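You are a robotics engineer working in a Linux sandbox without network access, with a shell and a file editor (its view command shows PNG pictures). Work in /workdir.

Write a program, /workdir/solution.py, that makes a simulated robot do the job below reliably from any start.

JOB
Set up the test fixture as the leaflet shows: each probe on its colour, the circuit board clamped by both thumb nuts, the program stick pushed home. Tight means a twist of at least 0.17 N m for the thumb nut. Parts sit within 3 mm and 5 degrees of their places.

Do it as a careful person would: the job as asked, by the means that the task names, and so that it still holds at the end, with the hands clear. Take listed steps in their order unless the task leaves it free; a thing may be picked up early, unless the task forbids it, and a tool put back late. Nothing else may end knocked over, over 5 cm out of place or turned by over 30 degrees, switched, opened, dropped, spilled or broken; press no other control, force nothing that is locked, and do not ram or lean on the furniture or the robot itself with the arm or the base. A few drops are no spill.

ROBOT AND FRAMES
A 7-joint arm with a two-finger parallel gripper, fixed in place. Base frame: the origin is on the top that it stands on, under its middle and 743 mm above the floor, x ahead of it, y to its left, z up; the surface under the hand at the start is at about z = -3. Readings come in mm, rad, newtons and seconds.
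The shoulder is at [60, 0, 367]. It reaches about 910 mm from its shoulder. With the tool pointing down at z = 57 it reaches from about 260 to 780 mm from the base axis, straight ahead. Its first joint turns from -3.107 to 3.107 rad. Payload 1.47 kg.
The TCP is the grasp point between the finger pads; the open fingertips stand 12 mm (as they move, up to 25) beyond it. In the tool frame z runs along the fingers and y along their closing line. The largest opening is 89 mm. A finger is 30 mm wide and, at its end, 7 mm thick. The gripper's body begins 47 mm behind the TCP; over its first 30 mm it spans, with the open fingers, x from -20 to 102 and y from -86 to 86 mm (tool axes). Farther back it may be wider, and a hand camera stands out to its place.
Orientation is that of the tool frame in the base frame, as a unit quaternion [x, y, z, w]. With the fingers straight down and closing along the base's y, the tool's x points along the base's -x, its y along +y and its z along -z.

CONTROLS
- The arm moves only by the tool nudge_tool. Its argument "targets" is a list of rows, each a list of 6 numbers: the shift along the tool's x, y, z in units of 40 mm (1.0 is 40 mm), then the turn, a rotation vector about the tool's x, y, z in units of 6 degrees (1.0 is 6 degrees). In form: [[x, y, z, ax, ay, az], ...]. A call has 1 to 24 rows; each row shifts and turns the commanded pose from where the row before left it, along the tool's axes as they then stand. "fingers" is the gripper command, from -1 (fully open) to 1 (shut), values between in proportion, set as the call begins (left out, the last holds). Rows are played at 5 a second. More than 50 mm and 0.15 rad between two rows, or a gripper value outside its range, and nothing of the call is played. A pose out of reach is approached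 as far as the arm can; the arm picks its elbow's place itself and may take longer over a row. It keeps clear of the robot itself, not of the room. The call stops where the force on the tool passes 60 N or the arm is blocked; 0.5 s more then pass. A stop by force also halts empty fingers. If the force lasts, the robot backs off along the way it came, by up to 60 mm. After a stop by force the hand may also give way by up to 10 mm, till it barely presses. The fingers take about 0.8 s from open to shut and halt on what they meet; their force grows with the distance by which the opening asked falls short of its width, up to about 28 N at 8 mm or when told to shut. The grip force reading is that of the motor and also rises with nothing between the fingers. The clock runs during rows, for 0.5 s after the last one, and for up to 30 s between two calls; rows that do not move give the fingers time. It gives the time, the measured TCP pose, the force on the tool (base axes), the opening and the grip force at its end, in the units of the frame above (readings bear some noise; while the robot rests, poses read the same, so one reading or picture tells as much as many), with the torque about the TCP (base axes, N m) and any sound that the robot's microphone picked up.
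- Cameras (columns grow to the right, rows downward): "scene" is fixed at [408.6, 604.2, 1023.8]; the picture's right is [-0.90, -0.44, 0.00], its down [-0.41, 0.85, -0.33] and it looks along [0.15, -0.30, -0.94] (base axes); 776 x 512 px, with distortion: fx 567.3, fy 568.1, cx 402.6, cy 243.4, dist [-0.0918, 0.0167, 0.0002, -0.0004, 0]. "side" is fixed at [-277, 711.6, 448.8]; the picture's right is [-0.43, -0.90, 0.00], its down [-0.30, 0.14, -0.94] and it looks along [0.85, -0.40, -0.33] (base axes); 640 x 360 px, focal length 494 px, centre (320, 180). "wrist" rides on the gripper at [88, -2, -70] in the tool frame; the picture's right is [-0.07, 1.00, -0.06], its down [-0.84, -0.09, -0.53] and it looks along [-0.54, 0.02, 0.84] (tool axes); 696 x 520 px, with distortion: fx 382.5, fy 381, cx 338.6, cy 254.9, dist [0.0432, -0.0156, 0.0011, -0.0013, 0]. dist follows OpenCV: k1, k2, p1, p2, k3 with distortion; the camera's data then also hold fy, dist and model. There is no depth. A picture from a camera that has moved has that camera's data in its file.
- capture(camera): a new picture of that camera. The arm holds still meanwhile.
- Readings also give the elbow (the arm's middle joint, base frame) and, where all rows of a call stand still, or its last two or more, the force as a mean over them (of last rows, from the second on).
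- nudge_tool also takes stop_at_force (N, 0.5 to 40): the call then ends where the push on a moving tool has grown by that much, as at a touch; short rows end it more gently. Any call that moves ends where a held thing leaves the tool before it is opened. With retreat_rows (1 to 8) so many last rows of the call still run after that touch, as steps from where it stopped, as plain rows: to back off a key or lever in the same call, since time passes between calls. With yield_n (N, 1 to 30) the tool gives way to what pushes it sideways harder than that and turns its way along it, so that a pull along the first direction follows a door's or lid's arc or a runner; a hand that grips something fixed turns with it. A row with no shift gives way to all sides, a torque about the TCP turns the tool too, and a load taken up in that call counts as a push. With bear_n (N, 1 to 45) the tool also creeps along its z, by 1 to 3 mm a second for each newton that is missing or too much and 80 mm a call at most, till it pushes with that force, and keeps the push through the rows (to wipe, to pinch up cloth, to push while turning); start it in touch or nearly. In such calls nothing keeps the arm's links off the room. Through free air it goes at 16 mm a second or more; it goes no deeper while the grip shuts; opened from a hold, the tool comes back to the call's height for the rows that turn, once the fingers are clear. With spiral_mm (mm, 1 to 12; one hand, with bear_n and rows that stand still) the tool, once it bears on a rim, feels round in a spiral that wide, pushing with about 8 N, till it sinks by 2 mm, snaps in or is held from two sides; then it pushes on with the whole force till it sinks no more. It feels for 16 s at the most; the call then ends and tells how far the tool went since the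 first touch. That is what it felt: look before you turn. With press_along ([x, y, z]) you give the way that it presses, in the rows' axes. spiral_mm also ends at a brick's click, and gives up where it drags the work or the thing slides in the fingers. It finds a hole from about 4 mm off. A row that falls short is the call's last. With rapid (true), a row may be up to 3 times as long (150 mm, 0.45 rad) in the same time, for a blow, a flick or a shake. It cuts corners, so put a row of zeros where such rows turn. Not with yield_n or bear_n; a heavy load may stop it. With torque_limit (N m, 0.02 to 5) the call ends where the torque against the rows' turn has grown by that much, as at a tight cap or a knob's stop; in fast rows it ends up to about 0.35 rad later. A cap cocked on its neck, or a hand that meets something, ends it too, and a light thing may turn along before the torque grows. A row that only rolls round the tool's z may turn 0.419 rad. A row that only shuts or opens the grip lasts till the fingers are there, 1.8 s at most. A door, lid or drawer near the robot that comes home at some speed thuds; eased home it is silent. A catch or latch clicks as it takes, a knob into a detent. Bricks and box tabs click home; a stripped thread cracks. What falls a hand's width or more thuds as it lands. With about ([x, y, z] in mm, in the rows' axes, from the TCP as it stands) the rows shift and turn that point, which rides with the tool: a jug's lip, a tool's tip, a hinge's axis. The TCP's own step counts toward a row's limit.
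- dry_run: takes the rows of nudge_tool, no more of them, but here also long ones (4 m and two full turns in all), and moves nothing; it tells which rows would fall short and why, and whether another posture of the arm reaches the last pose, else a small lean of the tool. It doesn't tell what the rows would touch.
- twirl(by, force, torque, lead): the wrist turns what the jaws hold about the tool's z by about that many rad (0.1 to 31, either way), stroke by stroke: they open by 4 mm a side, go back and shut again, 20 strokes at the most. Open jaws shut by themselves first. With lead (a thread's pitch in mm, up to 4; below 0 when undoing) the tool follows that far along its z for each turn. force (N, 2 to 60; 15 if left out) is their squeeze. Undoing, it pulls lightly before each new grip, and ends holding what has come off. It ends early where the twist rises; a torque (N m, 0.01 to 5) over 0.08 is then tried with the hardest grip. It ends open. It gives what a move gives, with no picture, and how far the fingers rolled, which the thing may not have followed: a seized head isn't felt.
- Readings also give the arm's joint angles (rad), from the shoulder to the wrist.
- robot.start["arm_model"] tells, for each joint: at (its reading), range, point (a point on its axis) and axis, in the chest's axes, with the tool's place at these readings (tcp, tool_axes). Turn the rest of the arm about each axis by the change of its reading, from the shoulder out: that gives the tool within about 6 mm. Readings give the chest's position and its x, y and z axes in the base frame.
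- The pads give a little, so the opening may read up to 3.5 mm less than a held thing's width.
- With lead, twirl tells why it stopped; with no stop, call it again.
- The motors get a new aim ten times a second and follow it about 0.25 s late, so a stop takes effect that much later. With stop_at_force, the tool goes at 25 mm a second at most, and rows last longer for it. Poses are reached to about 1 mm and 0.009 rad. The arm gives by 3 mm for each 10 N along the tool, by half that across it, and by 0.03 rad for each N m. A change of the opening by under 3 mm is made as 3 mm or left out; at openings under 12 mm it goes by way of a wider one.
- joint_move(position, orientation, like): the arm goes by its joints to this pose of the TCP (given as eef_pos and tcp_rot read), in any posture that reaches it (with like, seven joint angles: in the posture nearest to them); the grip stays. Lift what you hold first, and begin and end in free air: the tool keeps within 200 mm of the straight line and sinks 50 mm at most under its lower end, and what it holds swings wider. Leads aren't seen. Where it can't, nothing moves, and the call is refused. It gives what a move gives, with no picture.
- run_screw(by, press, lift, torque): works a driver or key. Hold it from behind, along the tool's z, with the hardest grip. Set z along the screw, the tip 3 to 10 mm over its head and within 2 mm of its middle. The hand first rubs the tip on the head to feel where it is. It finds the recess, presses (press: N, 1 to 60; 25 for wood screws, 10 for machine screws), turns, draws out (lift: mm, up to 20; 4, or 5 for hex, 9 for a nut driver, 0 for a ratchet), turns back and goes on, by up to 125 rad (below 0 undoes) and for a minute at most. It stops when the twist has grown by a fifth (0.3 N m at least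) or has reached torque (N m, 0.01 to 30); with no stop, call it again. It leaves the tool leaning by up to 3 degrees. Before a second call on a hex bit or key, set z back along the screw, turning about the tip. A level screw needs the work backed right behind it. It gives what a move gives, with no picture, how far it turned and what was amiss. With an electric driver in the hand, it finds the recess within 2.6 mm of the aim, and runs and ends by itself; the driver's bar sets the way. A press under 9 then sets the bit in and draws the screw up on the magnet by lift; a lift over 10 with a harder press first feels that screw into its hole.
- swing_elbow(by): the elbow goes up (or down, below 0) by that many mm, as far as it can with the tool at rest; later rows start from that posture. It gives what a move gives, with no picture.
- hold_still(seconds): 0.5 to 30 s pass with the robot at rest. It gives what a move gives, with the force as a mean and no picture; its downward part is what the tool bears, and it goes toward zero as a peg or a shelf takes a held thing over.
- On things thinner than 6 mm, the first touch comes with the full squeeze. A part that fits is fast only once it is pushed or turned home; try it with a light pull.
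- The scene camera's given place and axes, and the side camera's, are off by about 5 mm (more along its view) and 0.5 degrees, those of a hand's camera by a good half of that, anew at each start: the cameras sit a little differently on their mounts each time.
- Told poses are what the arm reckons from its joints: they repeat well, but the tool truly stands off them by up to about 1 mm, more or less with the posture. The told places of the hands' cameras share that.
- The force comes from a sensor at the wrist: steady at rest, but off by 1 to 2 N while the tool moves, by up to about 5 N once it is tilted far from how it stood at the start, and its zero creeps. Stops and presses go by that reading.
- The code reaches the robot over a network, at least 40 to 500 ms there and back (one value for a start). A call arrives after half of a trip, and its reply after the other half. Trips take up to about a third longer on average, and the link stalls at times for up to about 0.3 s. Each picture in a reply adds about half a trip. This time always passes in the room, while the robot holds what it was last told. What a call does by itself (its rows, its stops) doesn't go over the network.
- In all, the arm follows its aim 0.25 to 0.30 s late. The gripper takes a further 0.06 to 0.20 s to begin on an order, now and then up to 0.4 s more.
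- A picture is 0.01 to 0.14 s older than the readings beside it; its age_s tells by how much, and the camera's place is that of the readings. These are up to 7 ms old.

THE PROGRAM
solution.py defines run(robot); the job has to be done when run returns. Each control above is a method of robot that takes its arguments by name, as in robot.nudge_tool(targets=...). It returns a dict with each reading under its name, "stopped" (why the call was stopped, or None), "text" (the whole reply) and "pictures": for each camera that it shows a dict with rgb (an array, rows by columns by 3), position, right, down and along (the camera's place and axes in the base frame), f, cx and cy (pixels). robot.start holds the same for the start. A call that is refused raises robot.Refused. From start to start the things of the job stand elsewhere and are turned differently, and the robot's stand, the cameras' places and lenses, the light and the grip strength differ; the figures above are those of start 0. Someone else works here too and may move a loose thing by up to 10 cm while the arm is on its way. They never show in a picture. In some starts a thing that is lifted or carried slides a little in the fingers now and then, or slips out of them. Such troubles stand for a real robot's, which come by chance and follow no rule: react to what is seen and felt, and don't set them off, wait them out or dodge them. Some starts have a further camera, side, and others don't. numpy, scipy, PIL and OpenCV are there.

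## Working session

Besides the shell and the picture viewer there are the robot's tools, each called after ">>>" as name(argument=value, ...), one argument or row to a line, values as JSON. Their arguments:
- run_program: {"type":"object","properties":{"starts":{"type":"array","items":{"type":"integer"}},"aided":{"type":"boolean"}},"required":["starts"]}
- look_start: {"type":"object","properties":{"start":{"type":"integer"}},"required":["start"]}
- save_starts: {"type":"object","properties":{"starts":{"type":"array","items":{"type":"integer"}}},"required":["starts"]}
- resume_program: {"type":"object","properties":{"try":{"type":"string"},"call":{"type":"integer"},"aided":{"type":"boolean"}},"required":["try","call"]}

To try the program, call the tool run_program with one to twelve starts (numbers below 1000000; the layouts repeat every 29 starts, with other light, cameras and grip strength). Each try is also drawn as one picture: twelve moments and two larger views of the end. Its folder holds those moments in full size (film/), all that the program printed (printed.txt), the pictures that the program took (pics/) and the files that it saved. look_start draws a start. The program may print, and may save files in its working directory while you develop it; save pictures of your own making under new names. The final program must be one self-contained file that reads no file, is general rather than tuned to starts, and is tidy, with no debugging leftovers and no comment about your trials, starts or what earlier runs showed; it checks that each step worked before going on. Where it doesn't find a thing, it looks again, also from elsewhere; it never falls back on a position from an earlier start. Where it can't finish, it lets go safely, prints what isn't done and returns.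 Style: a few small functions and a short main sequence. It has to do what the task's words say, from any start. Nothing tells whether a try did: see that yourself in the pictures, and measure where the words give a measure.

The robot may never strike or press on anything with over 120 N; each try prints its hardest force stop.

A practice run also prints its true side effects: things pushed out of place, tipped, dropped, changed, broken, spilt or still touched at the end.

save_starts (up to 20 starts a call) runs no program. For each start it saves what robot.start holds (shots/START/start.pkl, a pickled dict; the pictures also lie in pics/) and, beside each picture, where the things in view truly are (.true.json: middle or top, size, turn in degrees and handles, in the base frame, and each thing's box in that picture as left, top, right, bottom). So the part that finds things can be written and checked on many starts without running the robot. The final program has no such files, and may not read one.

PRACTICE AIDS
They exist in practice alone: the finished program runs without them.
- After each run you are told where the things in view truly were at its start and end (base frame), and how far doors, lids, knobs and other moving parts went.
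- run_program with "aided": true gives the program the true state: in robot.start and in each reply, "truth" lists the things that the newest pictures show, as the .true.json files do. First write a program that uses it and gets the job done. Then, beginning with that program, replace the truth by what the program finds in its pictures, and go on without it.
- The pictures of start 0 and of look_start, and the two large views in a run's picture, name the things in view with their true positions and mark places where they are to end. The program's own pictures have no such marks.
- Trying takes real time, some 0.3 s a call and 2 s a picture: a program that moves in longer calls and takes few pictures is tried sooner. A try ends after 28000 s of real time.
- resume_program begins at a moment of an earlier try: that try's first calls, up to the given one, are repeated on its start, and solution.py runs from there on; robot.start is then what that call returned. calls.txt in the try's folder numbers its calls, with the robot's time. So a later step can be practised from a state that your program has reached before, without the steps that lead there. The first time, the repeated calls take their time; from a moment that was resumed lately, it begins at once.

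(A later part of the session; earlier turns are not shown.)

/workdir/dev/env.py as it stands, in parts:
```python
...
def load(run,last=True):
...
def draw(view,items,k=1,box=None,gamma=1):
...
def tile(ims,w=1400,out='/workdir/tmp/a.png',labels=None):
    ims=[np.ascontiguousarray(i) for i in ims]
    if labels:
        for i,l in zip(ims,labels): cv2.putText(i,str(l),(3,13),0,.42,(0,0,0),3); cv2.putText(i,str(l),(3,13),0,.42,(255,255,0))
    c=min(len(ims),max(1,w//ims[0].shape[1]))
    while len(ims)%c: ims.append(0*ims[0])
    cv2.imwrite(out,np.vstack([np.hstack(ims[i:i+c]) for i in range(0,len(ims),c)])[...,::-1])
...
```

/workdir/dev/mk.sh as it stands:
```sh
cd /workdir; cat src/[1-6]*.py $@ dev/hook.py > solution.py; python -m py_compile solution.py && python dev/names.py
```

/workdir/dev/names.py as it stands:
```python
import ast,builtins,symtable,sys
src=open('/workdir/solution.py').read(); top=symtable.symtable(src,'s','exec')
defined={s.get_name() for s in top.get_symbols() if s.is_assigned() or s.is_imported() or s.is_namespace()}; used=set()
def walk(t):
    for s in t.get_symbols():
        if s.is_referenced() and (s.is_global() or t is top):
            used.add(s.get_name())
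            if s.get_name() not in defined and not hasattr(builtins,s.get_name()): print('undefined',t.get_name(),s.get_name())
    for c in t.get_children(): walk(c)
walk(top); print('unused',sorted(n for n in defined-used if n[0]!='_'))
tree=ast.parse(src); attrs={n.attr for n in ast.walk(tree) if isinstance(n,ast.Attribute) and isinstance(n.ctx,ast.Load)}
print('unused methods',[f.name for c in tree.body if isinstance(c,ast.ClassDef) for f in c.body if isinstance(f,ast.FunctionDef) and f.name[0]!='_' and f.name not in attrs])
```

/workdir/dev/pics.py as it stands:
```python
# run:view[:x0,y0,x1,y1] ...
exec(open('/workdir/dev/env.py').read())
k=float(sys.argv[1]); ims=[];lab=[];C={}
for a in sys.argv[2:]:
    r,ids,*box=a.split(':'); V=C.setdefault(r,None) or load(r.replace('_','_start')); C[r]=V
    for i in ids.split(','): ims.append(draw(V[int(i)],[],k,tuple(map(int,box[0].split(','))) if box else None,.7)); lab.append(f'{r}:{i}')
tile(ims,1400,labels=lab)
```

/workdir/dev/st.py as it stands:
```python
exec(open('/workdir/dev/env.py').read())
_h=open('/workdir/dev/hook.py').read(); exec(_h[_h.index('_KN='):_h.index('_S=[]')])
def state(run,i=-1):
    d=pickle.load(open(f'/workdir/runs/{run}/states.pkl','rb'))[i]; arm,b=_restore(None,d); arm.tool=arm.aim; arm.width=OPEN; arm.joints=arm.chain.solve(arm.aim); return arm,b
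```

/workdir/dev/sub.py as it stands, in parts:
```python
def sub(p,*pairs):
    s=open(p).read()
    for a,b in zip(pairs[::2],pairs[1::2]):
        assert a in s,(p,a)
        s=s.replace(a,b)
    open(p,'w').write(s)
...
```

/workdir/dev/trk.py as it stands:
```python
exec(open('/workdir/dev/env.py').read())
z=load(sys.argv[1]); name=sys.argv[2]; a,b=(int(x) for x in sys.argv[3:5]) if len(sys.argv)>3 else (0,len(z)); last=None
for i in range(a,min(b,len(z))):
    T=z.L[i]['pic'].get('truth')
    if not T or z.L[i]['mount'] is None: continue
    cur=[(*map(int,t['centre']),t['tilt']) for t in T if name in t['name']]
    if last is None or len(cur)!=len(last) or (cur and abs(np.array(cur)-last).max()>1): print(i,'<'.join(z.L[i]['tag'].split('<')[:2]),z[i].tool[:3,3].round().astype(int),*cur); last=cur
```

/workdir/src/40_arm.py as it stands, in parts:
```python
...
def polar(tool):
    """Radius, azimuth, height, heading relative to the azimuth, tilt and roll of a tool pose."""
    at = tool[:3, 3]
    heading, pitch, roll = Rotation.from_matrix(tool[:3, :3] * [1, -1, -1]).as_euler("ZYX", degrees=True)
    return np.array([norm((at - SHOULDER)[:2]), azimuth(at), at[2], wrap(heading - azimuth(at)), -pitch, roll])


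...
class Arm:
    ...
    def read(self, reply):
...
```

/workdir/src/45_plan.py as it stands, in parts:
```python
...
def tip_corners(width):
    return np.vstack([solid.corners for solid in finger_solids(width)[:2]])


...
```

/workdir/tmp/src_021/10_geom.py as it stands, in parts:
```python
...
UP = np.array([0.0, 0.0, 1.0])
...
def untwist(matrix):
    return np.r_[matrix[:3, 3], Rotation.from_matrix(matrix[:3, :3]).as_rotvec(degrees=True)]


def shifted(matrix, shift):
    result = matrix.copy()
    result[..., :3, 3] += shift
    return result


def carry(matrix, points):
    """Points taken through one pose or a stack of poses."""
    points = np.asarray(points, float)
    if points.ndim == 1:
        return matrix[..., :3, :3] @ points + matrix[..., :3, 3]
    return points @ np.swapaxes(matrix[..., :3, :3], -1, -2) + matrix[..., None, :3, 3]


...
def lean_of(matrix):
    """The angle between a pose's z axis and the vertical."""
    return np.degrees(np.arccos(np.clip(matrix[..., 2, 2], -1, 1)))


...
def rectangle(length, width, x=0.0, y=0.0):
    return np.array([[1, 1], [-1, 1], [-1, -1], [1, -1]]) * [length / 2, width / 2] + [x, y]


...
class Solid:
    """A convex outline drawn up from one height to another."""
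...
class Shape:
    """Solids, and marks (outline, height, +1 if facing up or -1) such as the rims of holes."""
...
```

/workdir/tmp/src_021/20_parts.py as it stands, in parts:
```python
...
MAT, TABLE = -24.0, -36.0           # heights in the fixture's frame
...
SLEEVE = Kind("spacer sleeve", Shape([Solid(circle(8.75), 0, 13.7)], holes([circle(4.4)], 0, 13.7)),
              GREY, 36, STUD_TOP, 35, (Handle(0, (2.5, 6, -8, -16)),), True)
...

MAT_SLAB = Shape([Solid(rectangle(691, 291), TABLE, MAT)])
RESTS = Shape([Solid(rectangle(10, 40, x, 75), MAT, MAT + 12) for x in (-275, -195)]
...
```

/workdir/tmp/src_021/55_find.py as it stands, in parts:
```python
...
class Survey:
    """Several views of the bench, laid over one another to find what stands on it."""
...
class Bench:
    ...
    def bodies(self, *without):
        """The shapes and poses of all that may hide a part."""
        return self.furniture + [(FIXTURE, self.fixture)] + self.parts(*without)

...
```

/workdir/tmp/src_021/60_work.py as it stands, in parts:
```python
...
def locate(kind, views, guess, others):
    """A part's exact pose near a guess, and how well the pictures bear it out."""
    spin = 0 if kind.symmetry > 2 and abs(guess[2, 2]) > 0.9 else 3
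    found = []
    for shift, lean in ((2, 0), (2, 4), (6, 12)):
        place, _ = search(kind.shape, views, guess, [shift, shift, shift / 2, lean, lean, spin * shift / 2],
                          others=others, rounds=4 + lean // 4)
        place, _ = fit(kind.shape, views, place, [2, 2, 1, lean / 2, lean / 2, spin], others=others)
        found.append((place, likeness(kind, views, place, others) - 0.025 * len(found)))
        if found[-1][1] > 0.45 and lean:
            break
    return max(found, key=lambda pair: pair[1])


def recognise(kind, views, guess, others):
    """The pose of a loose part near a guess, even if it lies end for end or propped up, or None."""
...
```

```bash
cd /workdir && sed -n 11,20p runs/021_start11/log.txt | cut -c1-420; python dev/trk.py 021_start11 "spacer sleeve" 2 104; python dev/pics.py 0.66 021_11:74,75,76,77,78,79
```

```text
[62] == locating pin 8.16 True 527.30 | seen (0.1 -0.2 -0.3 0 0 0) 0.64 0.52 | deeper (0.7 -0.7 0.8) | grip 12.10 (0 -0.1 -0.1) | weight -0.23 | hold (0 0 0) (-0.2 -0.1 0) 0.35 (-0.1 -0.3 0.1) (-0.4 -0.3 0.2) 0.35 | fixture (0.3 0.1 -0.1 0.1) 0.68 | place 2.61 0.36 | press (0.1 -0.2 5.8) (0.1 0.2 0.3) | down (0.1 -0.2 0.9) (-0.1 -0.1 0) | inspect (-0.1 -0.2 -0.8 0 0 0) 0.61
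[68] == spacer sleeve 1.20 True 594.00 | seen (0 -0.4 0.1 0 0 0) 0.77 0.73 | deeper (0.3 0.1 -0.5) | grip 18.00 (-0.1 0 -0.1) | weight -0.24 | hold (0 0 0.1) (0.1 -0.2 0) 0.39 (0 0 0.4) (-0.4 2.4 0.4) 0.39 | fixture (-0.1 0 0 0) 0.61 | place 0.75 0.00 | press (0.2 0.4 50.3) (0.3 0.1 0.3) | down (0.8 0.2 0) (-1.2 -0.4 3.3) | inspect (-0.3 -0.4 1.1 0 0 0) 0.69
[74] == spacer sleeve 2.41 True 653.40 | seen (0.6 3.2 0.6 16.2 -2.4 -0.5) 0.62 0.50
[76] !! the spacer sleeve lies otherwise than planned for
[76] == spacer sleeve 3.07 True 665.80 | seen (-0.3 -2.6 1 -14.5 2.8 -0.1) 0.68 0.61
[78] !! the spacer sleeve lies otherwise than planned for
[78] == spacer sleeve 2.41 True 678.40 | seen (-0.3 -0.5 -0.5 0 0 0) 0.60 0.54
[80] !! the hand met something on its way down | refused joint_move it found no way there; nothing moved (156 -22 175.2 89.6 34.9 0) | swung refused: it found no way there; nothing moved (-1 -0.6 -0.1 3.1 0.5 1.1 -2.5) (-0.2 -0.6 -0.2 3.1 0.8 0.4 -1.7) | fixture (-0.3 0 0.2 -0.1) 0.66
[96] == spacer sleeve 4.12 True 786.60 | seen (0.3 0.5 -0.2 0 0 0) 0.71 0.61 | deeper (-0.1 -0.2 -0.1) | grip 16.70 (-0.2 -0.9 0.4) | weight -0.11 | hold (0 0 0) (0.1 0 0) 0.43 (-0.2 -0.1 0.5) (0.9 0.5 0.7) 0.45 | fixture (0.1 -0.3 -0.1 0) 0.66 | place 1.18 0.00 | press (-0.1 0.2 51.7) (0 0.1 0) | down (0.1 -0.5 0) (-4.1 0.3 4.2) | inspect (-0.9 1.9 1.1 9.1 3 -0.2) 0.65 | fixture (0.2 -0.1 0.4 0.1) 0.63
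[102] == carrier plate 3.33 True 857.60 | seen (-0.5 0.4 0.3 0 0 0.1) 0.76 0.74 | deeper (0.8 -0.9 -0.4) | grip 55.50 (-0.2 0.2 0) | weight -0.94 | hold (0.4 0 0.4) (0.1 0.1 0) 0.66 (0.4 0.1 0.4) (0.2 0.1 0.1) 0.66 | fixture (0.1 0.4 -0.7 0) 0.61 | place 0.00 0.00 | press (-0.2 -0.6 38.4) (-0.4 -0.1 -0.1) | down (0.5 -0.6 0.2) (-0.3 -0.3 2.9) | inspect (-0.6 0.5 0.1 0 0 0.1) 0.72
2 find_fixture<explore [456  59 392] (543, -85, 4, 0) (475, 180, 16, 0)
70 sights<bring [500  30 139] (543, -85, 4, 0) (500, 30, 119, 0)
71 sights<bring [595  15 129] (543, -85, 4, 0) (595, 15, 108, 0)
72 sights<inspect [545  28 100] (543, -85, 4, 0) (595, 15, 40, 0)
98 sights<bring [567 -10 128] (570, -13, 105, 2) (595, 15, 40, 0)
99 sights<bring [458  12 132] (461, 9, 109, 2) (595, 15, 40, 0)
100 sights<inspect [508 -41  85] (460, 8, 40, 0) (595, 15, 40, 0)
```

View /workdir/tmp/a.png

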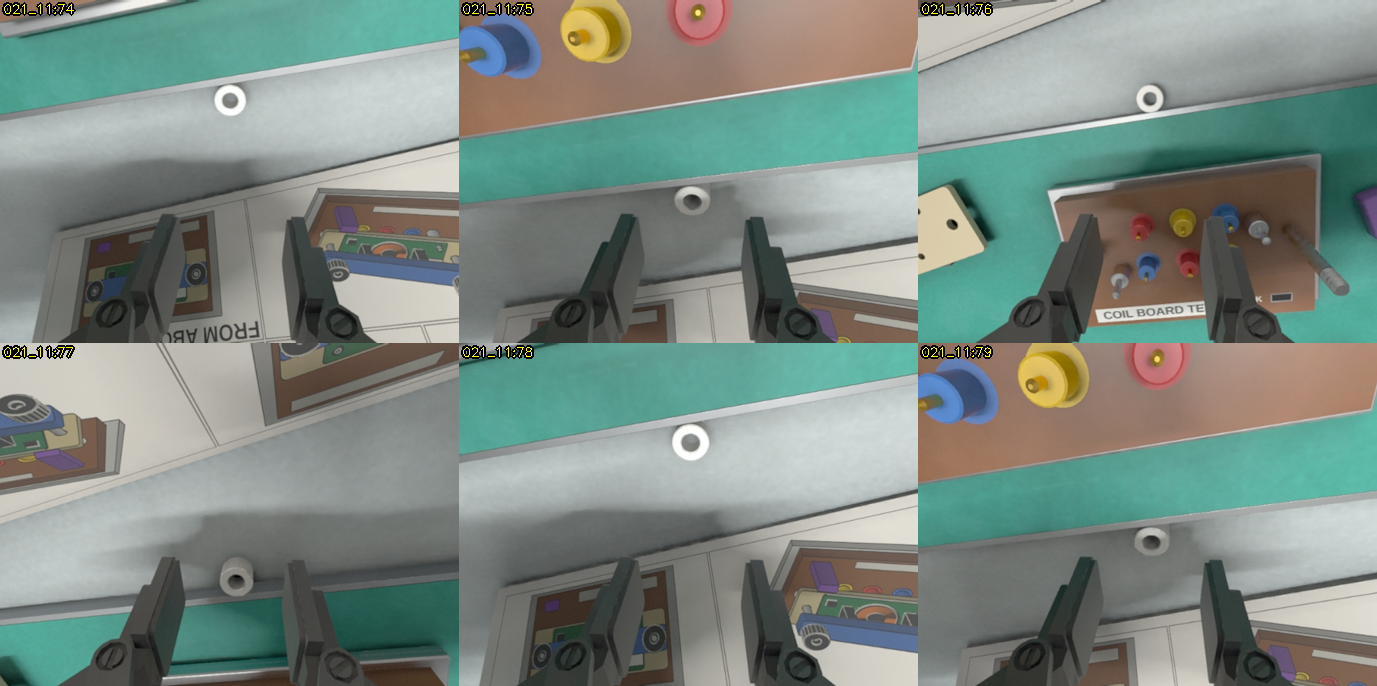

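```bash
cd /workdir && cat > tmp/t2.py <<'E'
exec(open('/workdir/dev/st.py').read())
arm,b=state('021_start11',10); V=load('021_start11')
mat=b.furniture[0][1]; print(untwist(inv(b.fixture)@mat)); print(carry(inv(mat),[543,-85,4]), b.fixture[2,3])
print([ (p.kind.name,carry(inv(mat),p.place[:3,3])) for p in b.loose if p.kind is SLEEVE])
for i in (75,79,97):
    t=shifted(V[i].tool,-25*UP); print(i,polar(V[i].tool),carry(inv(mat)@t,tip_corners(34)).min(0), untwist(inv(mat)@b.leaflets[0]))
tile([draw(V[i],[(MAT_SLAB,mat)],2,(170,100,520,380) ,.7) for i in (76,77,78,79)])
E
python tmp/t2.py
```

```text
[ -0.52 -62.78   0.04   0.     0.    -0.09]
[-10.53 159.46 -28.63] 32.59300395945976
[('spacer sleeve', array([-10.69, 158.94, -36.  ]))]
75 [491.36 -10.98  49.03  94.88   0.06  -0.08] [-35.54 149.51 -33.06] [-87.86 218.57 -36.     0.     0.     8.5 ]
79 [490.9  -10.92  50.58  94.4   -1.46  -0.64] [-35.42 149.   -32.1 ] [-87.86 218.57 -36.     0.     0.     8.5 ]
97 [491.56 -10.42  52.79 -65.87  16.49   0.23] [-38.56 146.65 -32.6 ] [-87.86 218.57 -36.     0.     0.     8.5 ]
```

View /workdir/tmp/a.png

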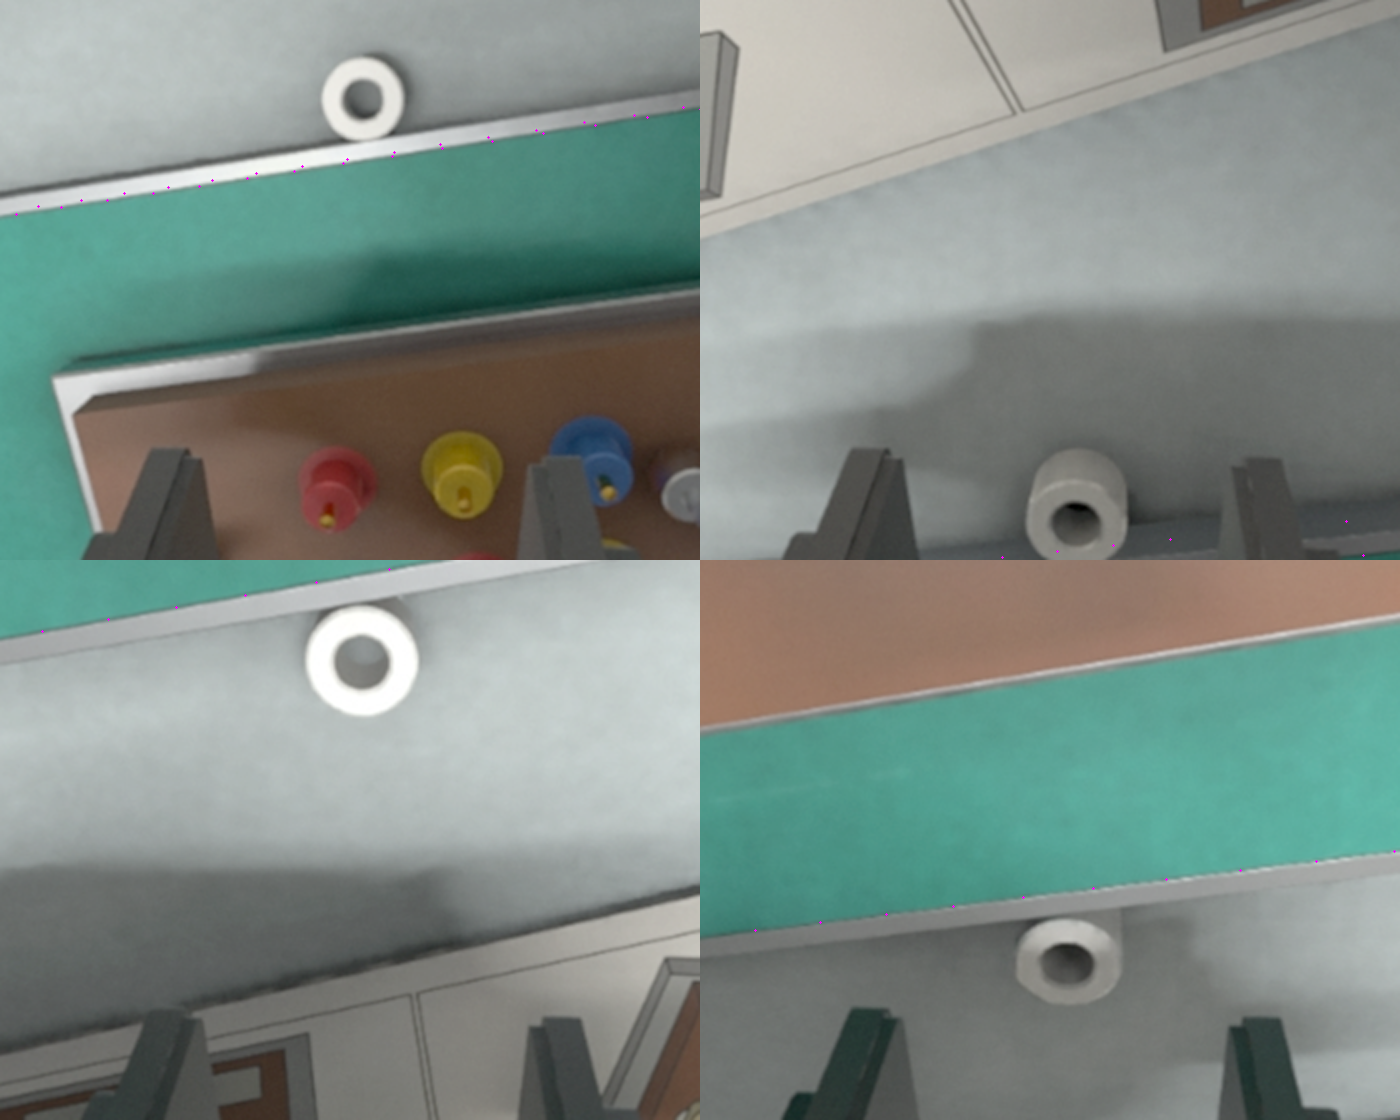

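```bash
cd /workdir && python - <<'E'
exec(open('dev/sub.py').read())
sub('src/20_parts.py','MAT_SLAB = Shape([Solid(rectangle(691, 291), TABLE, MAT)])','MAT_SLAB = Shape([Solid(rectangle(700, 300), TABLE, MAT)], [(rectangle(691, 291), MAT, 1)])')
sub('src/60_work.py','''            break
    return max(found, key=lambda pair: pair[1])
''','''            break
    return max(found, key=lambda pair: pair[1] - 0.006 * min(abs((lean_of(pair[0]) + 45) % 90 - 45), 15))
''','''"""A part's exact pose near a guess, and how well the pictures bear it out."""''','''"""A part's exact pose near a guess, upright or flat if in doubt, and how well the pictures bear it out."""''')
E
cat > tmp/t3.py <<'E'
exec(open('/workdir/dev/st.py').read())
def note(*a): print(*a)
arm,b=state('021_start11',10); V=load('021_start11')
p=[p for p in b.loose if p.kind is SLEEVE][0]
for j in (74,76,78): recognise(SLEEVE,V[j:j+2],p.place,b.bodies(p))
for r in ('021_start11','021_start12','021_start13','021_start14','021_start15','021_start16','019_start1','019_start2','019_start6','019_start10'):
    arm,b=state(r,0); V=load(r); vs=[V[i] for i in range(20) if 'overlook' in V.L[i]['tag']]
    m=Survey(b.chart,vs,[]).mat(); print(r,untwist(inv(b.furniture[0][1])@m))
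E
python tmp/t3.py
```

```text
seen [-0.01 -0.76  0.4   0.    0.    0.  ] 0.7211409763117295 0.6756217659263671
seen [0.35 0.05 0.47 0.   0.   0.  ] 0.7173120834809341 0.6290120520186481
seen [ 0.03 -0.64  0.48  0.    0.    0.  ] 0.6891274716985298 0.6283676464785891
021_start11 [0.15 0.   0.   0.   0.   0.  ]
021_start12 [0.2  0.13 0.   0.   0.   0.04]
021_start13 [ 0.33 -0.    0.    0.    0.    0.  ]
021_start14 [ 0.36  0.07  0.    0.    0.   -0.01]
021_start15 [0.1  0.01 0.   0.   0.   0.02]
021_start16 [ 0.12  0.08  0.    0.    0.   -0.  ]
019_start1 [ 0.18 -0.09  0.    0.    0.   -0.  ]
019_start2 [0.33 0.12 0.   0.   0.   0.06]
019_start6 [0.4  0.08 0.   0.   0.   0.04]
019_start10 [0.13 0.1  0.   0.   0.   0.04]
```

```bash
cd /workdir && cat > dev/end.py <<'E'
# end-state check from the last truth in each aided run
import pickle,sys,glob,numpy as np
for r in [d for a in sys.argv[1:] for d in sorted(glob.glob(f'/workdir/runs/{a}'))]:
    L=pickle.load(open(r+'/shots.pkl','rb')); T=L[-2]['pic']['truth']
    print(r[-12:],' '.join(f"{t['name'].split()[-1][:3]}{t['tilt']}" for t in T if t['tilt']>1),len(T))
E
python dev/end.py '021*' '019*'; sh dev/mk.sh; rm -rf tmp/src_022; cp -r src tmp/src_022; df -h /workdir | tail -1
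```

```text
/021_start11  16
/021_start12  16
/021_start13  16
/021_start14  16
/021_start15  16
/021_start16  16
s/019_start1  16
/019_start10 sle180 16
s/019_start2  16
s/019_start6  16
unused []
unused methods []
/dev/vda        252G  8.2G   74G  10% /
```

>>> run_program(
  starts=[17,18,19,23,25,27,28,49],
  aided=true,
)

```text
start 17: the program ran to its end; ended at 1446 s after 858 calls; force stops 0; side effects: none; picture: runs/022_start17/film.png
truly, at the start (base frame, mm): red probe middle [791.0, 240.0, 25.0], turned -100.0 degrees; yellow probe middle [745.0, 239.0, 25.0], turned -179.0 degrees; blue probe middle [699.0, 238.0, 25.0], turned -179.0 degrees; blue probe middle [701.0, 188.0, 25.0], turned -179.0 degrees; red probe middle [793.0, 190.0, 25.0], turned -176.0 degrees; yellow probe middle [747.0, 189.0, 25.0], turned -179.0 degrees; locating pin middle [654.0, 237.0, 29.0], turned -71.0 degrees; locating pin middle [655.0, 187.0, 29.0], turned 26.0 degrees; spacer sleeve middle [305.0, 84.0, 14.0], turned 42.0 degrees; spacer sleeve middle [403.0, -10.0, 14.0], turned -174.0 degrees; carrier plate middle [729.0, 55.0, 22.0], turned 163.0 degrees; circuit board middle [257.0, 33.0, 26.0], turned -179.0 degrees; clamp bridge middle [302.0, 193.0, 20.0], turned -97.0 degrees; thumb nut middle [417.0, 249.0, 15.0], turned 63.0 degrees; thumb nut middle [399.0, 208.0, 15.0], turned -72.0 degrees; program stick middle [360.0, 174.0, 13.0], turned 46.0 degrees
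truly, at the end (base frame, mm): red probe middle [490.0, 76.0, 35.0], turned -109.0 degrees; yellow probe middle [462.0, 75.0, 35.0], turned 172.0 degrees; blue probe middle [463.0, 45.0, 35.0], turned 162.0 degrees; blue probe middle [518.0, 76.0, 35.0], turned 179.0 degrees; red probe middle [519.0, 47.0, 35.0], turned 172.0 degrees; yellow probe middle [491.0, 46.0, 35.0], turned 168.0 degrees; locating pin middle [538.0, 81.0, 39.0], turned -20.0 degrees; locating pin middle [445.0, 51.0, 39.0], turned -15.0 degrees; spacer sleeve middle [558.0, 62.0, 38.0], turned -58.0 degrees; carrier plate middle [490.0, 61.0, 48.0], turned -179.0 degrees; circuit board middle [490.0, 60.0, 56.0], turned -179.0 degrees; clamp bridge middle [491.0, 60.0, 65.0], turned -179.0 degrees; thumb nut middle [558.0, 62.0, 85.0], turned 160.0 degrees; thumb nut middle [422.0, 60.0, 85.0], turned -57.0 degrees; program stick middle [427.0, 113.0, 44.0], turned 1.0 degrees; fixture base middle [490.0, 74.0, 48.0], turned -179.0 degrees
The fixture is set up.
real 2409 cpu 146

start 18: the program ran to its end; ended at 1352 s after 871 calls; force stops 0; side effects: none; picture: runs/022_start18/film.png
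truly, at the start (base frame, mm): red probe middle [658.0, 257.0, 26.0], turned 164.0 degrees; yellow probe middle [708.0, 211.0, 26.0], turned 107.0 degrees; blue probe middle [754.0, 215.0, 26.0], turned 140.0 degrees; blue probe middle [795.0, 269.0, 26.0], turned -64.0 degrees; red probe middle [800.0, 219.0, 26.0], turned -175.0 degrees; yellow probe middle [704.0, 261.0, 26.0], turned 84.0 degrees; locating pin middle [749.0, 290.0, 28.0], turned 83.0 degrees; locating pin middle [662.0, 207.0, 30.0], turned -90.0 degrees; spacer sleeve middle [401.0, -11.0, 16.0], turned 127.0 degrees; spacer sleeve middle [536.0, 267.0, 16.0], turned 52.0 degrees; carrier plate middle [742.0, 74.0, 23.0], turned 161.0 degrees; circuit board middle [274.0, 30.0, 27.0], turned -175.0 degrees; clamp bridge middle [272.0, 122.0, 22.0], turned 0.0 degrees; thumb nut middle [384.0, 173.0, 16.0], turned -118.0 degrees; thumb nut middle [329.0, 241.0, 16.0], turned 54.0 degrees; program stick middle [304.0, 199.0, 15.0], turned 121.0 degrees
truly, at the end (base frame, mm): red probe middle [535.0, 58.0, 36.0], turned 144.0 degrees; yellow probe middle [477.0, 83.0, 36.0], turned 98.0 degrees; blue probe middle [480.0, 53.0, 36.0], turned 129.0 degrees; blue probe middle [533.0, 87.0, 36.0], turned -43.0 degrees; red probe middle [505.0, 85.0, 36.0], turned -175.0 degrees; yellow probe middle [507.0, 56.0, 36.0], turned 104.0 degrees; locating pin middle [461.0, 58.0, 40.0], turned -101.0 degrees; locating pin middle [553.0, 93.0, 40.0], turned -30.0 degrees; spacer sleeve middle [439.0, 65.0, 40.0], turned 151.0 degrees; spacer sleeve middle [574.0, 76.0, 40.0], turned 11.0 degrees; carrier plate middle [506.0, 70.0, 49.0], turned -175.0 degrees; circuit board middle [507.0, 70.0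, 58.0], turned -176.0 degrees; clamp bridge middle [506.0, 70.0, 66.0], turned 5.0 degrees; thumb nut middle [438.0, 64.0, 86.0], turned -98.0 degrees; thumb nut middle [574.0, 76.0, 87.0], turned 132.0 degrees; program stick middle [440.0, 117.0, 45.0], turned 5.0 degrees
The fixture is set up.
real 2707 cpu 111

start 19: the program did not end by itself; ended at 821 s after 573 calls; force stops 0; side effects: none; picture: runs/022_start19/film.png
truly, at the start (base frame, mm): red probe middle [645.0, 281.0, 27.0], turned -91.0 degrees; yellow probe middle [737.0, 287.0, 27.0], turned -176.0 degrees; blue probe middle [783.0, 291.0, 27.0], turned -94.0 degrees; blue probe middle [695.0, 234.0, 27.0], turned -22.0 degrees; red probe middle [787.0, 241.0, 27.0], turned 96.0 degrees; yellow probe middle [691.0, 284.0, 27.0], turned 39.0 degrees; locating pin middle [741.0, 238.0, 31.0], turned 122.0 degrees; locating pin middle [649.0, 231.0, 31.0], turned -178.0 degrees; spacer sleeve middle [555.0, 18.0, 17.0], turned 72.0 degrees; spacer sleeve middle [293.0, 262.0, 17.0], turned -122.0 degrees; carrier plate middle [725.0, 101.0, 24.0], turned 28.0 degrees; circuit board middle [259.0, 57.0, 28.0], turned -176.0 degrees; clamp bridge middle [253.0, 147.0, 23.0], turned 23.0 degrees; thumb nut middle [426.0, 290.0, 17.0], turned 136.0 degrees; thumb nut middle [311.0, 224.0, 17.0], turned -180.0 degrees; program stick middle [243.0, 198.0, 16.0], turned -128.0 degrees
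truly, at the end (base frame, mm): red probe middle [521.0, 82.0, 37.0], turned -102.0 degrees; yellow probe middle [463.0, 108.0, 37.0], turned 42.0 degrees; blue probe middle [519.0, 113.0, 37.0], turned -104.0 degrees; blue probe middle [465.0, 78.0, 37.0], turned -31.0 degrees; red probe middle [491.0, 110.0, 37.0], turned 93.0 degrees; yellow probe middle [493.0, 80.0, 37.0], turned 28.0 degrees; locating pin middle [446.0, 83.0, 41.0], turned -52.0 degrees; locating pin middle [539.0, 118.0, 41.0], turned -128.0 degrees; spacer sleeve middle [560.0, 99.0, 41.0], turned 51.0 degrees; spacer sleeve middle [425.0, 91.0, 41.0], turned -71.0 degrees; carrier plate middle [725.0, 101.0, 24.0], turned 28.0 degrees; circuit board middle [259.0, 57.0, 28.0], turned -176.0 degrees; clamp bridge middle [253.0, 147.0, 23.0], turned 23.0 degrees; thumb nut middle [426.0, 290.0, 17.0], turned 136.0 degrees; thumb nut middle [310.0, 224.0, 17.0], turned -180.0 degrees; program stick middle [243.0, 197.0, 16.0], turned -128.0 degrees
Setback: the red probe slipped out of the fingers

start 23: the program ran to its end; ended at 1525 s after 919 calls; force stops 0; side effects: none; picture: runs/022_start23/film.png
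truly, at the start (base frame, mm): red probe middle [729.0, 256.0, 27.0], turned -100.0 degrees; yellow probe middle [730.0, 306.0, 27.0], turned 179.0 degrees; blue probe middle [613.0, 308.0, 25.0], turned 168.0 degrees; blue probe middle [638.0, 236.0, 27.0], turned -164.0 degrees; red probe middle [683.0, 257.0, 27.0], turned -46.0 degrees; yellow probe middle [684.0, 307.0, 27.0], turned 55.0 degrees; locating pin middle [775.0, 255.0, 32.0], turned -128.0 degrees; locating pin middle [776.0, 305.0, 32.0], turned -147.0 degrees; spacer sleeve middle [468.0, 293.0, 17.0], turned 130.0 degrees; spacer sleeve middle [465.0, 341.0, 17.0], turned 45.0 degrees; carrier plate middle [699.0, 119.0, 25.0], turned 32.0 degrees; circuit board middle [233.0, 121.0, 28.0], turned 179.0 degrees; clamp bridge middle [236.0, 195.0, 23.0], turned -8.0 degrees; thumb nut middle [411.0, 305.0, 18.0], turned -133.0 degrees; thumb nut middle [380.0, 346.0, 18.0], turned 123.0 degrees; program stick middle [338.0, 164.0, 16.0], turned -42.0 degrees
truly, at the end (base frame, mm): red probe middle [468.0, 149.0, 37.0], turned -98.0 degrees; yellow probe middle [439.0, 149.0, 37.0], turned -47.0 degrees; blue probe middle [440.0, 119.0, 37.0], turned 163.0 degrees; blue probe middle [495.0, 150.0, 37.0], turned -161.0 degrees; red probe middle [496.0, 120.0, 37.0], turned -51.0 degrees; yellow probe middle [468.0, 119.0, 37.0], turned 68.0 degrees; locating pin middle [422.0, 124.0, 42.0], turned 15.0 degrees; locating pin middle [515.0, 154.0, 42.0], turned -159.0 degrees; spacer sleeve middle [536.0, 136.0, 41.0], turned 75.0 degrees; spacer sleeve middle [400.0, 133.0, 41.0], turned -1.0 degrees; carrier plate middle [468.0, 134.0, 50.0], turned -178.0 degrees; circuit board middle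 [468.0, 134.0, 59.0], turned -179.0 degrees; clamp bridge middle [468.0, 134.0, 67.0], turned 1.0 degrees; thumb nut middle [536.0, 136.0, 88.0], turned -37.0 degrees; thumb nut middle [400.0, 133.0, 88.0], turned 142.0 degrees; program stick middle [405.0, 186.0, 47.0], turned 1.0 degrees
Setback: there is no clear way for the arm
The fixture is set up.
real 2615 cpu 157

start 25: the program ran to its end; ended at 1315 s after 870 calls; force stops 0; side effects: none; picture: runs/022_start25/film.png
truly, at the start (base frame, mm): red probe middle [737.0, 176.0, 20.0], turned -175.0 degrees; yellow probe middle [691.0, 176.0, 20.0], turned -42.0 degrees; blue probe middle [644.0, 225.0, 20.0], turned 96.0 degrees; blue probe middle [783.0, 177.0, 20.0], turned 162.0 degrees; red probe middle [690.0, 226.0, 20.0], turned 167.0 degrees; yellow probe middle [726.0, 251.0, 18.0], turned -65.0 degrees; locating pin middle [782.0, 227.0, 24.0], turned -41.0 degrees; locating pin middle [645.0, 175.0, 24.0], turned -2.0 degrees; spacer sleeve middle [565.0, 244.0, 9.0], turned -63.0 degrees; spacer sleeve middle [403.0, -31.0, 9.0], turned 104.0 degrees; carrier plate middle [716.0, 35.0, 17.0], turned 150.0 degrees; circuit board middle [241.0, 34.0, 21.0], turned -1.0 degrees; clamp bridge middle [238.0, 131.0, 15.0], turned 7.0 degrees; thumb nut middle [365.0, 259.0, 10.0], turned 163.0 degrees; thumb nut middle [336.0, 183.0, 10.0], turned 27.0 degrees; program stick middle [284.0, 195.0, 8.0], turned 138.0 degrees
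truly, at the end (base frame, mm): red probe middle [481.0, 63.0, 30.0], turned -176.0 degrees; yellow probe middle [481.0, 33.0, 30.0], turned -53.0 degrees; blue probe middle [453.0, 32.0, 30.0], turned 80.0 degrees; blue probe middle [508.0, 63.0, 30.0], turned 163.0 degrees; red probe middle [509.0, 34.0, 30.0], turned 153.0 degrees; yellow probe middle [452.0, 62.0, 30.0], turned -84.0 degrees; locating pin middle [435.0, 38.0, 34.0], turned 143.0 degrees; locating pin middle [528.0, 67.0, 34.0], turned -35.0 degrees; spacer sleeve middle [548.0, 49.0, 33.0], turned -104.0 degrees; spacer sleeve middle [413.0, 47.0, 33.0], turned 76.0 degrees; carrier plate middle [480.0, 47.0, 43.0], turned -179.0 degrees; circuit board middle [481.0, 47.0, 51.0], turned -179.0 degrees; clamp bridge middle [481.0, 47.0, 60.0], turned 1.0 degrees; thumb nut middle [548.0, 49.0, 80.0], turned -121.0 degrees; thumb nut middle [412.0, 47.0, 80.0], turned 21.0 degrees; program stick middle [418.0, 100.0, 39.0], turned 1.0 degrees
The fixture is set up.
real 2414 cpu 129

start 27: the program ran to its end; ended at 1577 s after 1039 calls; force stops 1, the hardest at 91 N; side effects: none; picture: runs/022_start27/film.png
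truly, at the start (base frame, mm): red probe middle [760.0, 298.0, 25.0], turned -100.0 degrees; yellow probe middle [714.0, 295.0, 25.0], turned -85.0 degrees; blue probe middle [622.0, 288.0, 25.0], turned -44.0 degrees; blue probe middle [672.0, 242.0, 25.0], turned -176.0 degrees; red probe middle [668.0, 291.0, 25.0], turned 99.0 degrees; yellow probe middle [717.0, 245.0, 25.0], turned 39.0 degrees; locating pin middle [626.0, 238.0, 30.0], turned 87.0 degrees; locating pin middle [763.0, 248.0, 30.0], turned 30.0 degrees; spacer sleeve middle [510.0, 281.0, 15.0], turned -100.0 degrees; spacer sleeve middle [283.0, 257.0, 15.0], turned 177.0 degrees; carrier plate middle [702.0, 113.0, 23.0], turned -164.0 degrees; circuit board middle [236.0, 65.0, 26.0], turned -176.0 degrees; clamp bridge middle [261.0, 159.0, 21.0], turned 3.0 degrees; thumb nut middle [400.0, 302.0, 16.0], turned -149.0 degrees; thumb nut middle [265.0, 290.0, 16.0], turned 29.0 degrees; program stick middle [228.0, 205.0, 14.0], turned -148.0 degrees
truly, at the end (base frame, mm): red probe middle [467.0, 117.0, 35.0], turned -109.0 degrees; yellow probe middle [439.0, 114.0, 35.0], turned -101.0 degrees; blue probe middle [495.0, 119.0, 35.0], turned -178.0 degrees; locating pin middle [515.0, 124.0, 40.0], turned 143.0 degrees; carrier plate middle [468.0, 102.0, 48.0], turned -175.0 degrees; circuit board middle [469.0, 101.0, 57.0], turned -175.0 degrees; clamp bridge middle [469.0, 101.0, 65.0], turned 5.0 degrees; thumb nut middle [536.0, 107.0, 86.0], turned -58.0 degrees; thumb nut middle [400.0, 96.0, 86.0], turned 27.0 degrees; program stick middle [402.0, 149.0, 45.0], turned 5.0 degrees; fixture base middle [467.0, 114.0, 49.0], turned -175.0 degrees; test fixture pallet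 middle [464.0, 167.0, 9.0], turned -176.0 degrees; test fixture leaflet middle [500.0, -126.0, 129.0], turned 175.0 degrees
Setback: the fixture is not where it was
Setback: there is no clear way for the arm
Setback: there is no clear way for the arm
Setback: there is no clear way for the arm
Setback: the program stick lies otherwise than planned for
Setback: the program stick lies otherwise than planned for
The fixture is set up.
real 2755 cpu 174

start 28: the program ran to its end; ended at 1461 s after 829 calls; force stops 0; side effects: none; picture: runs/022_start28/film.png
truly, at the start (base frame, mm): red probe middle [691.0, 144.0, 28.0], turned 165.0 degrees; yellow probe middle [777.0, 225.0, 26.0], turned -161.0 degrees; blue probe middle [828.0, 151.0, 28.0], turned -178.0 degrees; blue probe middle [737.0, 146.0, 28.0], turned -177.0 degrees; red probe middle [734.0, 196.0, 28.0], turned -35.0 degrees; yellow probe middle [688.0, 194.0, 28.0], turned 117.0 degrees; locating pin middle [782.0, 148.0, 32.0], turned 153.0 degrees; locating pin middle [826.0, 201.0, 32.0], turned -86.0 degrees; spacer sleeve middle [298.0, 203.0, 17.0], turned -25.0 degrees; spacer sleeve middle [373.0, 209.0, 17.0], turned 59.0 degrees; carrier plate middle [765.0, 7.0, 25.0], turned -165.0 degrees; circuit board middle [303.0, -30.0, 28.0], turned 19.0 degrees; clamp bridge middle [279.0, 68.0, 23.0], turned 1.0 degrees; thumb nut middle [418.0, 151.0, 18.0], turned -163.0 degrees; thumb nut middle [345.0, 133.0, 18.0], turned 148.0 degrees; program stick middle [301.0, 108.0, 16.0], turned -7.0 degrees
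truly, at the end (base frame, mm): red probe middle [558.0, -1.0, 38.0], turned 157.0 degrees; yellow probe middle [501.0, 26.0, 38.0], turned 49.0 degrees; blue probe middle [557.0, 29.0, 38.0], turned 167.0 degrees; blue probe middle [502.0, -3.0, 37.0], turned 173.0 degrees; red probe middle [529.0, 27.0, 38.0], turned -43.0 degrees; yellow probe middle [531.0, -2.0, 38.0], turned 104.0 degrees; locating pin middle [577.0, 34.0, 42.0], turned 111.0 degrees; locating pin middle [485.0, 2.0, 42.0], turned 32.0 degrees; spacer sleeve middle [462.0, 9.0, 41.0], turned -114.0 degrees; spacer sleeve middle [598.0, 16.0, 41.0], turned 9.0 degrees; carrier plate middle [530.0, 13.0, 50.0], turned -178.0 degrees; circuit board middle [530.0, 12.0, 59.0], turned -177.0 degrees; clamp bridge middle [530.0, 12.0, 67.0], turned 2.0 degrees; thumb nut middle [462.0, 10.0, 88.0], turned -144.0 degrees; thumb nut middle [598.0, 16.0, 88.0], turned -118.0 degrees; program stick middle [465.0, 63.0, 47.0], turned 3.0 degrees
The fixture is set up.
real 2476 cpu 117

start 49: the program did not end by itself; ended at 599 s after 467 calls; force stops 0; side effects: none; picture: runs/022_start49/film.png
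truly, at the start (base frame, mm): red probe middle [838.0, 212.0, 26.0], turned 3.0 degrees; yellow probe middle [747.0, 204.0, 26.0], turned 56.0 degrees; blue probe middle [793.0, 208.0, 26.0], turned 49.0 degrees; blue probe middle [751.0, 155.0, 26.0], turned 66.0 degrees; red probe middle [842.0, 162.0, 26.0], turned 52.0 degrees; yellow probe middle [796.0, 158.0, 26.0], turned -157.0 degrees; locating pin middle [701.0, 201.0, 30.0], turned -29.0 degrees; locating pin middle [705.0, 151.0, 30.0], turned 14.0 degrees; spacer sleeve middle [533.0, -54.0, 15.0], turned -162.0 degrees; spacer sleeve middle [554.0, 215.0, 15.0], turned -89.0 degrees; carrier plate middle [783.0, 23.0, 23.0], turned 36.0 degrees; circuit board middle [317.0, -13.0, 27.0], turned 180.0 degrees; clamp bridge middle [316.0, 46.0, 21.0], turned -6.0 degrees; thumb nut middle [509.0, 218.0, 16.0], turned 73.0 degrees; thumb nut middle [342.0, 207.0, 16.0], turned 12.0 degrees; program stick middle [295.0, 103.0, 14.0], turned 70.0 degrees
truly, at the end (base frame, mm): red probe middle [548.0, 30.0, 36.0], turned 4.0 degrees; yellow probe middle [550.0, 1.0, 36.0], turned -93.0 degrees; blue probe middle [576.0, 33.0, 36.0], turned 40.0 degrees; blue probe middle [522.0, -1.0, 36.0], turned 56.0 degrees; red probe middle [579.0, 3.0, 36.0], turned 49.0 degrees; yellow probe middle [520.0, 28.0, 36.0], turned 55.0 degrees; locating pin middle [596.0, 38.0, 40.0], turned 31.0 degrees; locating pin middle [504.0, 3.0, 40.0], turned -19.0 degrees; spacer sleeve middle [480.0, 10.0, 39.0], turned -80.0 degrees; spacer sleeve middle [616.0, 21.0, 39.0], turned -129.0 degrees; carrier plate middle [783.0, 23.0, 23.0], turned 36.0 degrees; circuit board middle [317.0, -13.0, 27.0], turned 180.0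 degrees; clamp bridge middle [316.0, 46.0, 21.0], turned -6.0 degrees; thumb nut middle [509.0, 218.0, 16.0], turned 73.0 degrees; thumb nut middle [342.0, 207.0, 16.0], turned 12.0 degrees; program stick middle [295.0, 103.0, 14.0], turned 70.0 degrees
```

```bash
cd /workdir; free -m; for r in 19 49; do ls runs/022_start$r; tail -3 runs/022_start$r/calls.txt; cat runs/022_start$r/printed.txt; tail -2 runs/022_start$r/log.txt | cut -c1-500; echo; done; dmesg 2>/dev/null | tail -5; python dev/lg.py '022*' | cut -c1-300
```

```text
               total        used        free      shared  buff/cache   available
Mem:            3984         293        3770          13          90        3691
Swap:              0           0           0
calls.txt
film
film.png
log.txt
pics
printed.txt
solution.py
571 819.5 s joint_move
572 820.7 s hold_still
573 821.0 s capture
Setback: the red probe slipped out of the fingers
[84] == spacer sleeve 1.27 True 686.20 | seen (0 0.4 0.8 0 0 0) 0.68 0.65 | deeper (-0.1 -0.2 0.1) | grip 18.00 (0.1 -0.2 0.1) | weight -0.45 | hold (0 0.1 0.2) (0 0 0) 0.35 (-0.1 0.1 0.7) (-0.9 3.3 -0.2) 0.36 | fixture (0.1 0 0 0) 0.59 | place 0.77 0.00 | press (-0.6 0.3 52.5) (1.1 -0.5 0.2) | down (0.2 0.6 46.9) (0.2 -0.5 0.6) | press (0.2 0.6 46.9) (-2.2 -0.4 8.2) | spiral (-1 -2 0.3) | press (-1 -2 0.3) (1.6 3.6 0.2) | inspect (0 2.3 0.8 0 0 0) 0.67 | fixture (0.8 0.6 -0.4 -0.4) 0.54
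[90] == spacer sleeve 1.68 True 763.10 | seen (0 -0.4 1 0 0 0) 0.75 0.70 | deeper (0.3 0.1 0.3) | grip 18.00 (-0.1 0.5 0.3) | weight -0.32 | hold (0 0.1 0) (-0.1 0 0) 0.42 (-0.1 0.2 1.1) (-2 1.7 0) 0.44 | fixture (-0.6 0.2 0 0) 0.60 | place 0.95 0.00 | press (0.5 0.3 51.6) (-0.1 -0.5 0.4) | down (0.6 0.5 1.3) (0.1 -0.5 0.1) | inspect (-0.4 -0.8 1.3 0 0 0) 0.61

calls.txt
film
film.png
log.txt
pics
printed.txt
solution.py
465 597.2 s joint_move
466 598.3 s hold_still
467 598.5 s capture
[66] == spacer sleeve 1.20 True 492.90 | seen (-0.5 -0.3 0.4 0 0 0) 0.75 0.72 | deeper (-0.1 -0.2 -0.5) | grip 16.80 (-0.1 0 0.1) | weight -0.16 | hold (0 -0.2 0) (0.2 -0.4 0) 0.41 (-0.1 -0.2 -0.1) (0.6 -1.7 0.1) 0.42 | fixture (0.1 -0.1 -0.1 0) 0.60 | place 0.74 0.00 | press (-0.4 0.3 52) (0.1 -0.1 0.1) | down (0.9 0 0.1) (-0.8 -0.2 4.1) | inspect (0 0 0.9 0 0 0) 0.67
[72] == spacer sleeve 1.37 True 546.40 | seen (-0.2 0.1 0 0 0 0) 0.67 0.61 | deeper (-0.1 0.1 0.6) | grip 17.30 (-0.1 -0.1 0.1) | weight 0.03 | hold (0 -0.1 0) (-0.6 0 0) 0.41 (-0.1 -0.1 -0.3) (-1.9 -0.3 0) 0.43 | fixture (0.2 0.1 -0.3 0.1) 0.68 | place 0.72 0.00 | press (-0.4 0.7 52.2) (0 -0.2 0.2) | down (0.3 0.2 0.2) (-1.5 0 6.1) | inspect (-0.1 -0.6 0.9 0 0 0) 0.62

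## 022_start17
[18] == red probe 2.18 True 123.90 | swung None (0.2 0.4 -0.2 2.5 -0.3 -0.2 0.4) (0.2 0.4 -0.1 2.5 0.1 -0.2 0)
[60] == locating pin 3.36 True 501.00 | seen (-0.3 -0.4 0.2 0 0 0) 0.39 0.38
[96] == thumb nut 0.21 True 818.00 | tw19.02 | tw14.56
[104] == thumb nut 0.20 True 1024.50 | tw1.87T | tw0.63T | tw0.30T
[118] == program stick 10.95 True 1364.10 | heard snap | press (0.2 0.3 1.1) (0 -1.3 13.4)
## 022_start18
[42] == blue probe 2.56 True 278.00 | press (0.8 0.4 10.3) (-3.5 0.4 9.4) | spiral (-1 0.6 1.4)
[60] == locating pin 6.08 True 446.10 | spiral (0.9 -0.7 2) | spiral (2.2 -1.4 1.8) | press (2.1 -1.2 1.8) (-4 1.5 10.5) | spiral (1.6 -0.4 1.8)
[84] == circuit board 3.06 True 706.10 | hold 0.35>0.54[-0.6 -0.4 -1.1 -0.2 -0.3 0.2]
[90] == clamp bridge 0.08 True 756.20 | hold 0.36>0.69[-0.3 -0.1 2.8 0.2 0.2 0.1] | press (0.9 0.1 9.9) (-4 -0.5 10.6) | spiral (-0.7 0.4 1.1)
[96] == thumb nut 0.21 True 813.30 | pull 0.00 (6.5 1.7 -4.3) | tw19.02 | tw14.56
[104] == thumb nut 0.21 True 1011.00 | tw1.89T | tw0.75T | tw0.00T
[115] == program stick 14.30 True 1292.00 | fixture (0.3 1.6 -0.6 0.1) 0.63 | heard snap | press (0.3 0.5 2) (-1.6 2.1 14.3)
## 022_start19
[24] == red probe 2.42 True 156.40 | SLIP the held thing left the tool; the commanded pose is now the measured one (789.3 240.9 94.9)
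[26] !! the red probe slipped out of the fingers
[42] == red probe 2.41 True 266.10 | hold 0.27>0.27[-0.2 0.1 0.6 -0.1 0.7 0.3]
[78] == locating pin 4.58 True 600.40 | seen (1.7 -1.3 3.1 0 0 0) 0.39 0.35 | press (1.3 -0.6 2.1) (-0.9 -1.4 9.2) | spiral (1.8 -1.4 1.6) | press (1.9 -1.3 1.6) (-1.3 0.9 9.8) | inspect (-0.3 0.7 0.8 0 0 0) 0.36
[84] == spacer sleeve 1.27 True 686.20 | spiral (-1 -2 0.3) | inspect (0 2.3 0.8 0 0 0) 0.67
## 022_start23
[45] == blue probe 1.22 True 327.60 | seen (-0.3 -0.2 -2.1 0 0 0) 0.54 0.44
[69] == spacer sleeve 1.24 True 530.60 | press (0.3 0.2 46.1) (-3.4 -1.1 11.8) | spiral (0.8 -0.2 0.6)
[75] == spacer sleeve 1.23 True 598.20 | spiral (-0.9 -3.8 0.7) | inspect (0.1 3.9 0.3 0 0 0) 0.52 | fixture (0.8 2.5 0.3 1.5) 0.61
[81] == carrier plate 3.71 True 663.20 | spiral (0.1 -0.3 1.4)
[87] == circuit board 3.18 True 722.90 | hold 0.49>0.59[-0.3 -0.2 0.8 0.3 -0.9 0.4]
[99] == thumb nut 0.21 True 822.70 | tw19.02 | tw14.56
[107] == thumb nut 0.23 True 1025.40 | tw1.85T | tw0.63T | tw0.02T
[118] == program stick 15.01 True 1314.00
[120] !! there is no clear way for the arm
[121] == program stick 17.24 False 1374.30 | press (0 0.2 -1.1) (-0.4 -2.4 20.9)
[124] == program stick 0.29 True 1447.20 | heard snap | press (0 0.3 0.4) (-4.3 -1.3 19)
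## 022_start25
[54] == locating pin 3.36 True 344.10 | press (0.3 -0.4 9.8) (-3.8 0.7 9.2) | spiral (-0.6 -0.9 -1.1)
[60] == locating pin 6.22 True 422.20 | hold 0.31>0.38[0.1 -0.1 0.0 -1.8 -3.7 0.0] | press (-0.2 0.3 10.7) (-2.5 1.7 9.8) | spiral (-1.1 -0.1 1.7) | inspect (-1.1 0.8 0.3 0 0 0) 0.38
[84] == circuit board 8.66 True 624.50 | hold 0.45>0.52[-0.4 0.4 -1.0 0.0 0.4 -0.2]
[90] == clamp bridge 0.09 True 674.00 | spiral (0 -0.4 1.1)
[104] == thumb nut 0.21 True 934.80 | tw1.97T | tw0.75T | tw0.02T
[115] == program stick 16.19 True 1209.70 | press (0 0.3 4.2) (-3.6 0.6 18.3) | heard snap
## 022_start27
[24] == red probe 2.20 True 145.90 | fixture (-0.2 -0.1 0.2 0) 0.34
[28] !! the fixture is not where it was
[81] == locating pin 5.96 True 519.80 | press (1 0.4 11.1) (-2 -0.2 10.2) | spiral (-0.6 -0.3 0.7)
[93] == spacer sleeve 1.34 True 635.20 | spiral (0.9 -0.4 -0.2)
[125] == thumb nut 0.20 True 1038.50
[130] !! there is no clear way for the arm
[130] !! there is no clear way for the arm
[130] !! there is no clear way for the arm | tw14.07 | tw2.09T | tw0.82T | tw0.02T
[152] == program stick 28.48 False 1386.80 | seen (0.4 0.3 33.9 179.8 0 0) 0.59 0.64
[154] !! the program stick lies otherwise than planned for
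[154] == program stick 14.49 True 1416.20 | seen (-0.3 0.2 33.6 -179.8 0 0) 0.74 0.77
[156] !! the program stick lies otherwise than planned for
[159] == program stick 10.95 True 1495.20 | heard snap | press (0.1 -0.3 0.3) (-0.3 0.2 12.5)
## 022_start28
[60] == locating pin 7.57 True 492.30 | seen (0.3 0.2 -0.3 0 0 0) 0.39 0.36 | hold 0.26>0.44[-0.7 -0.1 -1.2 -0.1 0.2 -0.3]
[78] == carrier plate 0.94 True 677.70 | press (0.8 0.6 31.9) (-1.2 0.4 9.7) | spiral (-0.8 0.6 -1.2) | fixture (0.7 -0.8 -0.3 -0.7) 0.37
[96] == thumb nut 0.24 True 877.70 | tw19.02 | tw14.56
[104] == thumb nut 0.22 True 1093.50 | tw1.89T | tw0.54T | tw0.02T
[115] == program stick 13.14 True 1385.80 | hold 0.55>0.63[0.6 -0.3 -0.2 0.0 1.8 -0.2] | heard snap | press (0.3 0.8 1.4) (-0.9 1.5 13.6)
## 022_start49
[24] == red probe 3.20 True 140.50 | hold 0.47>0.54[-2.6 -0.2 3.6 -0.5 3.3 0.1]
```

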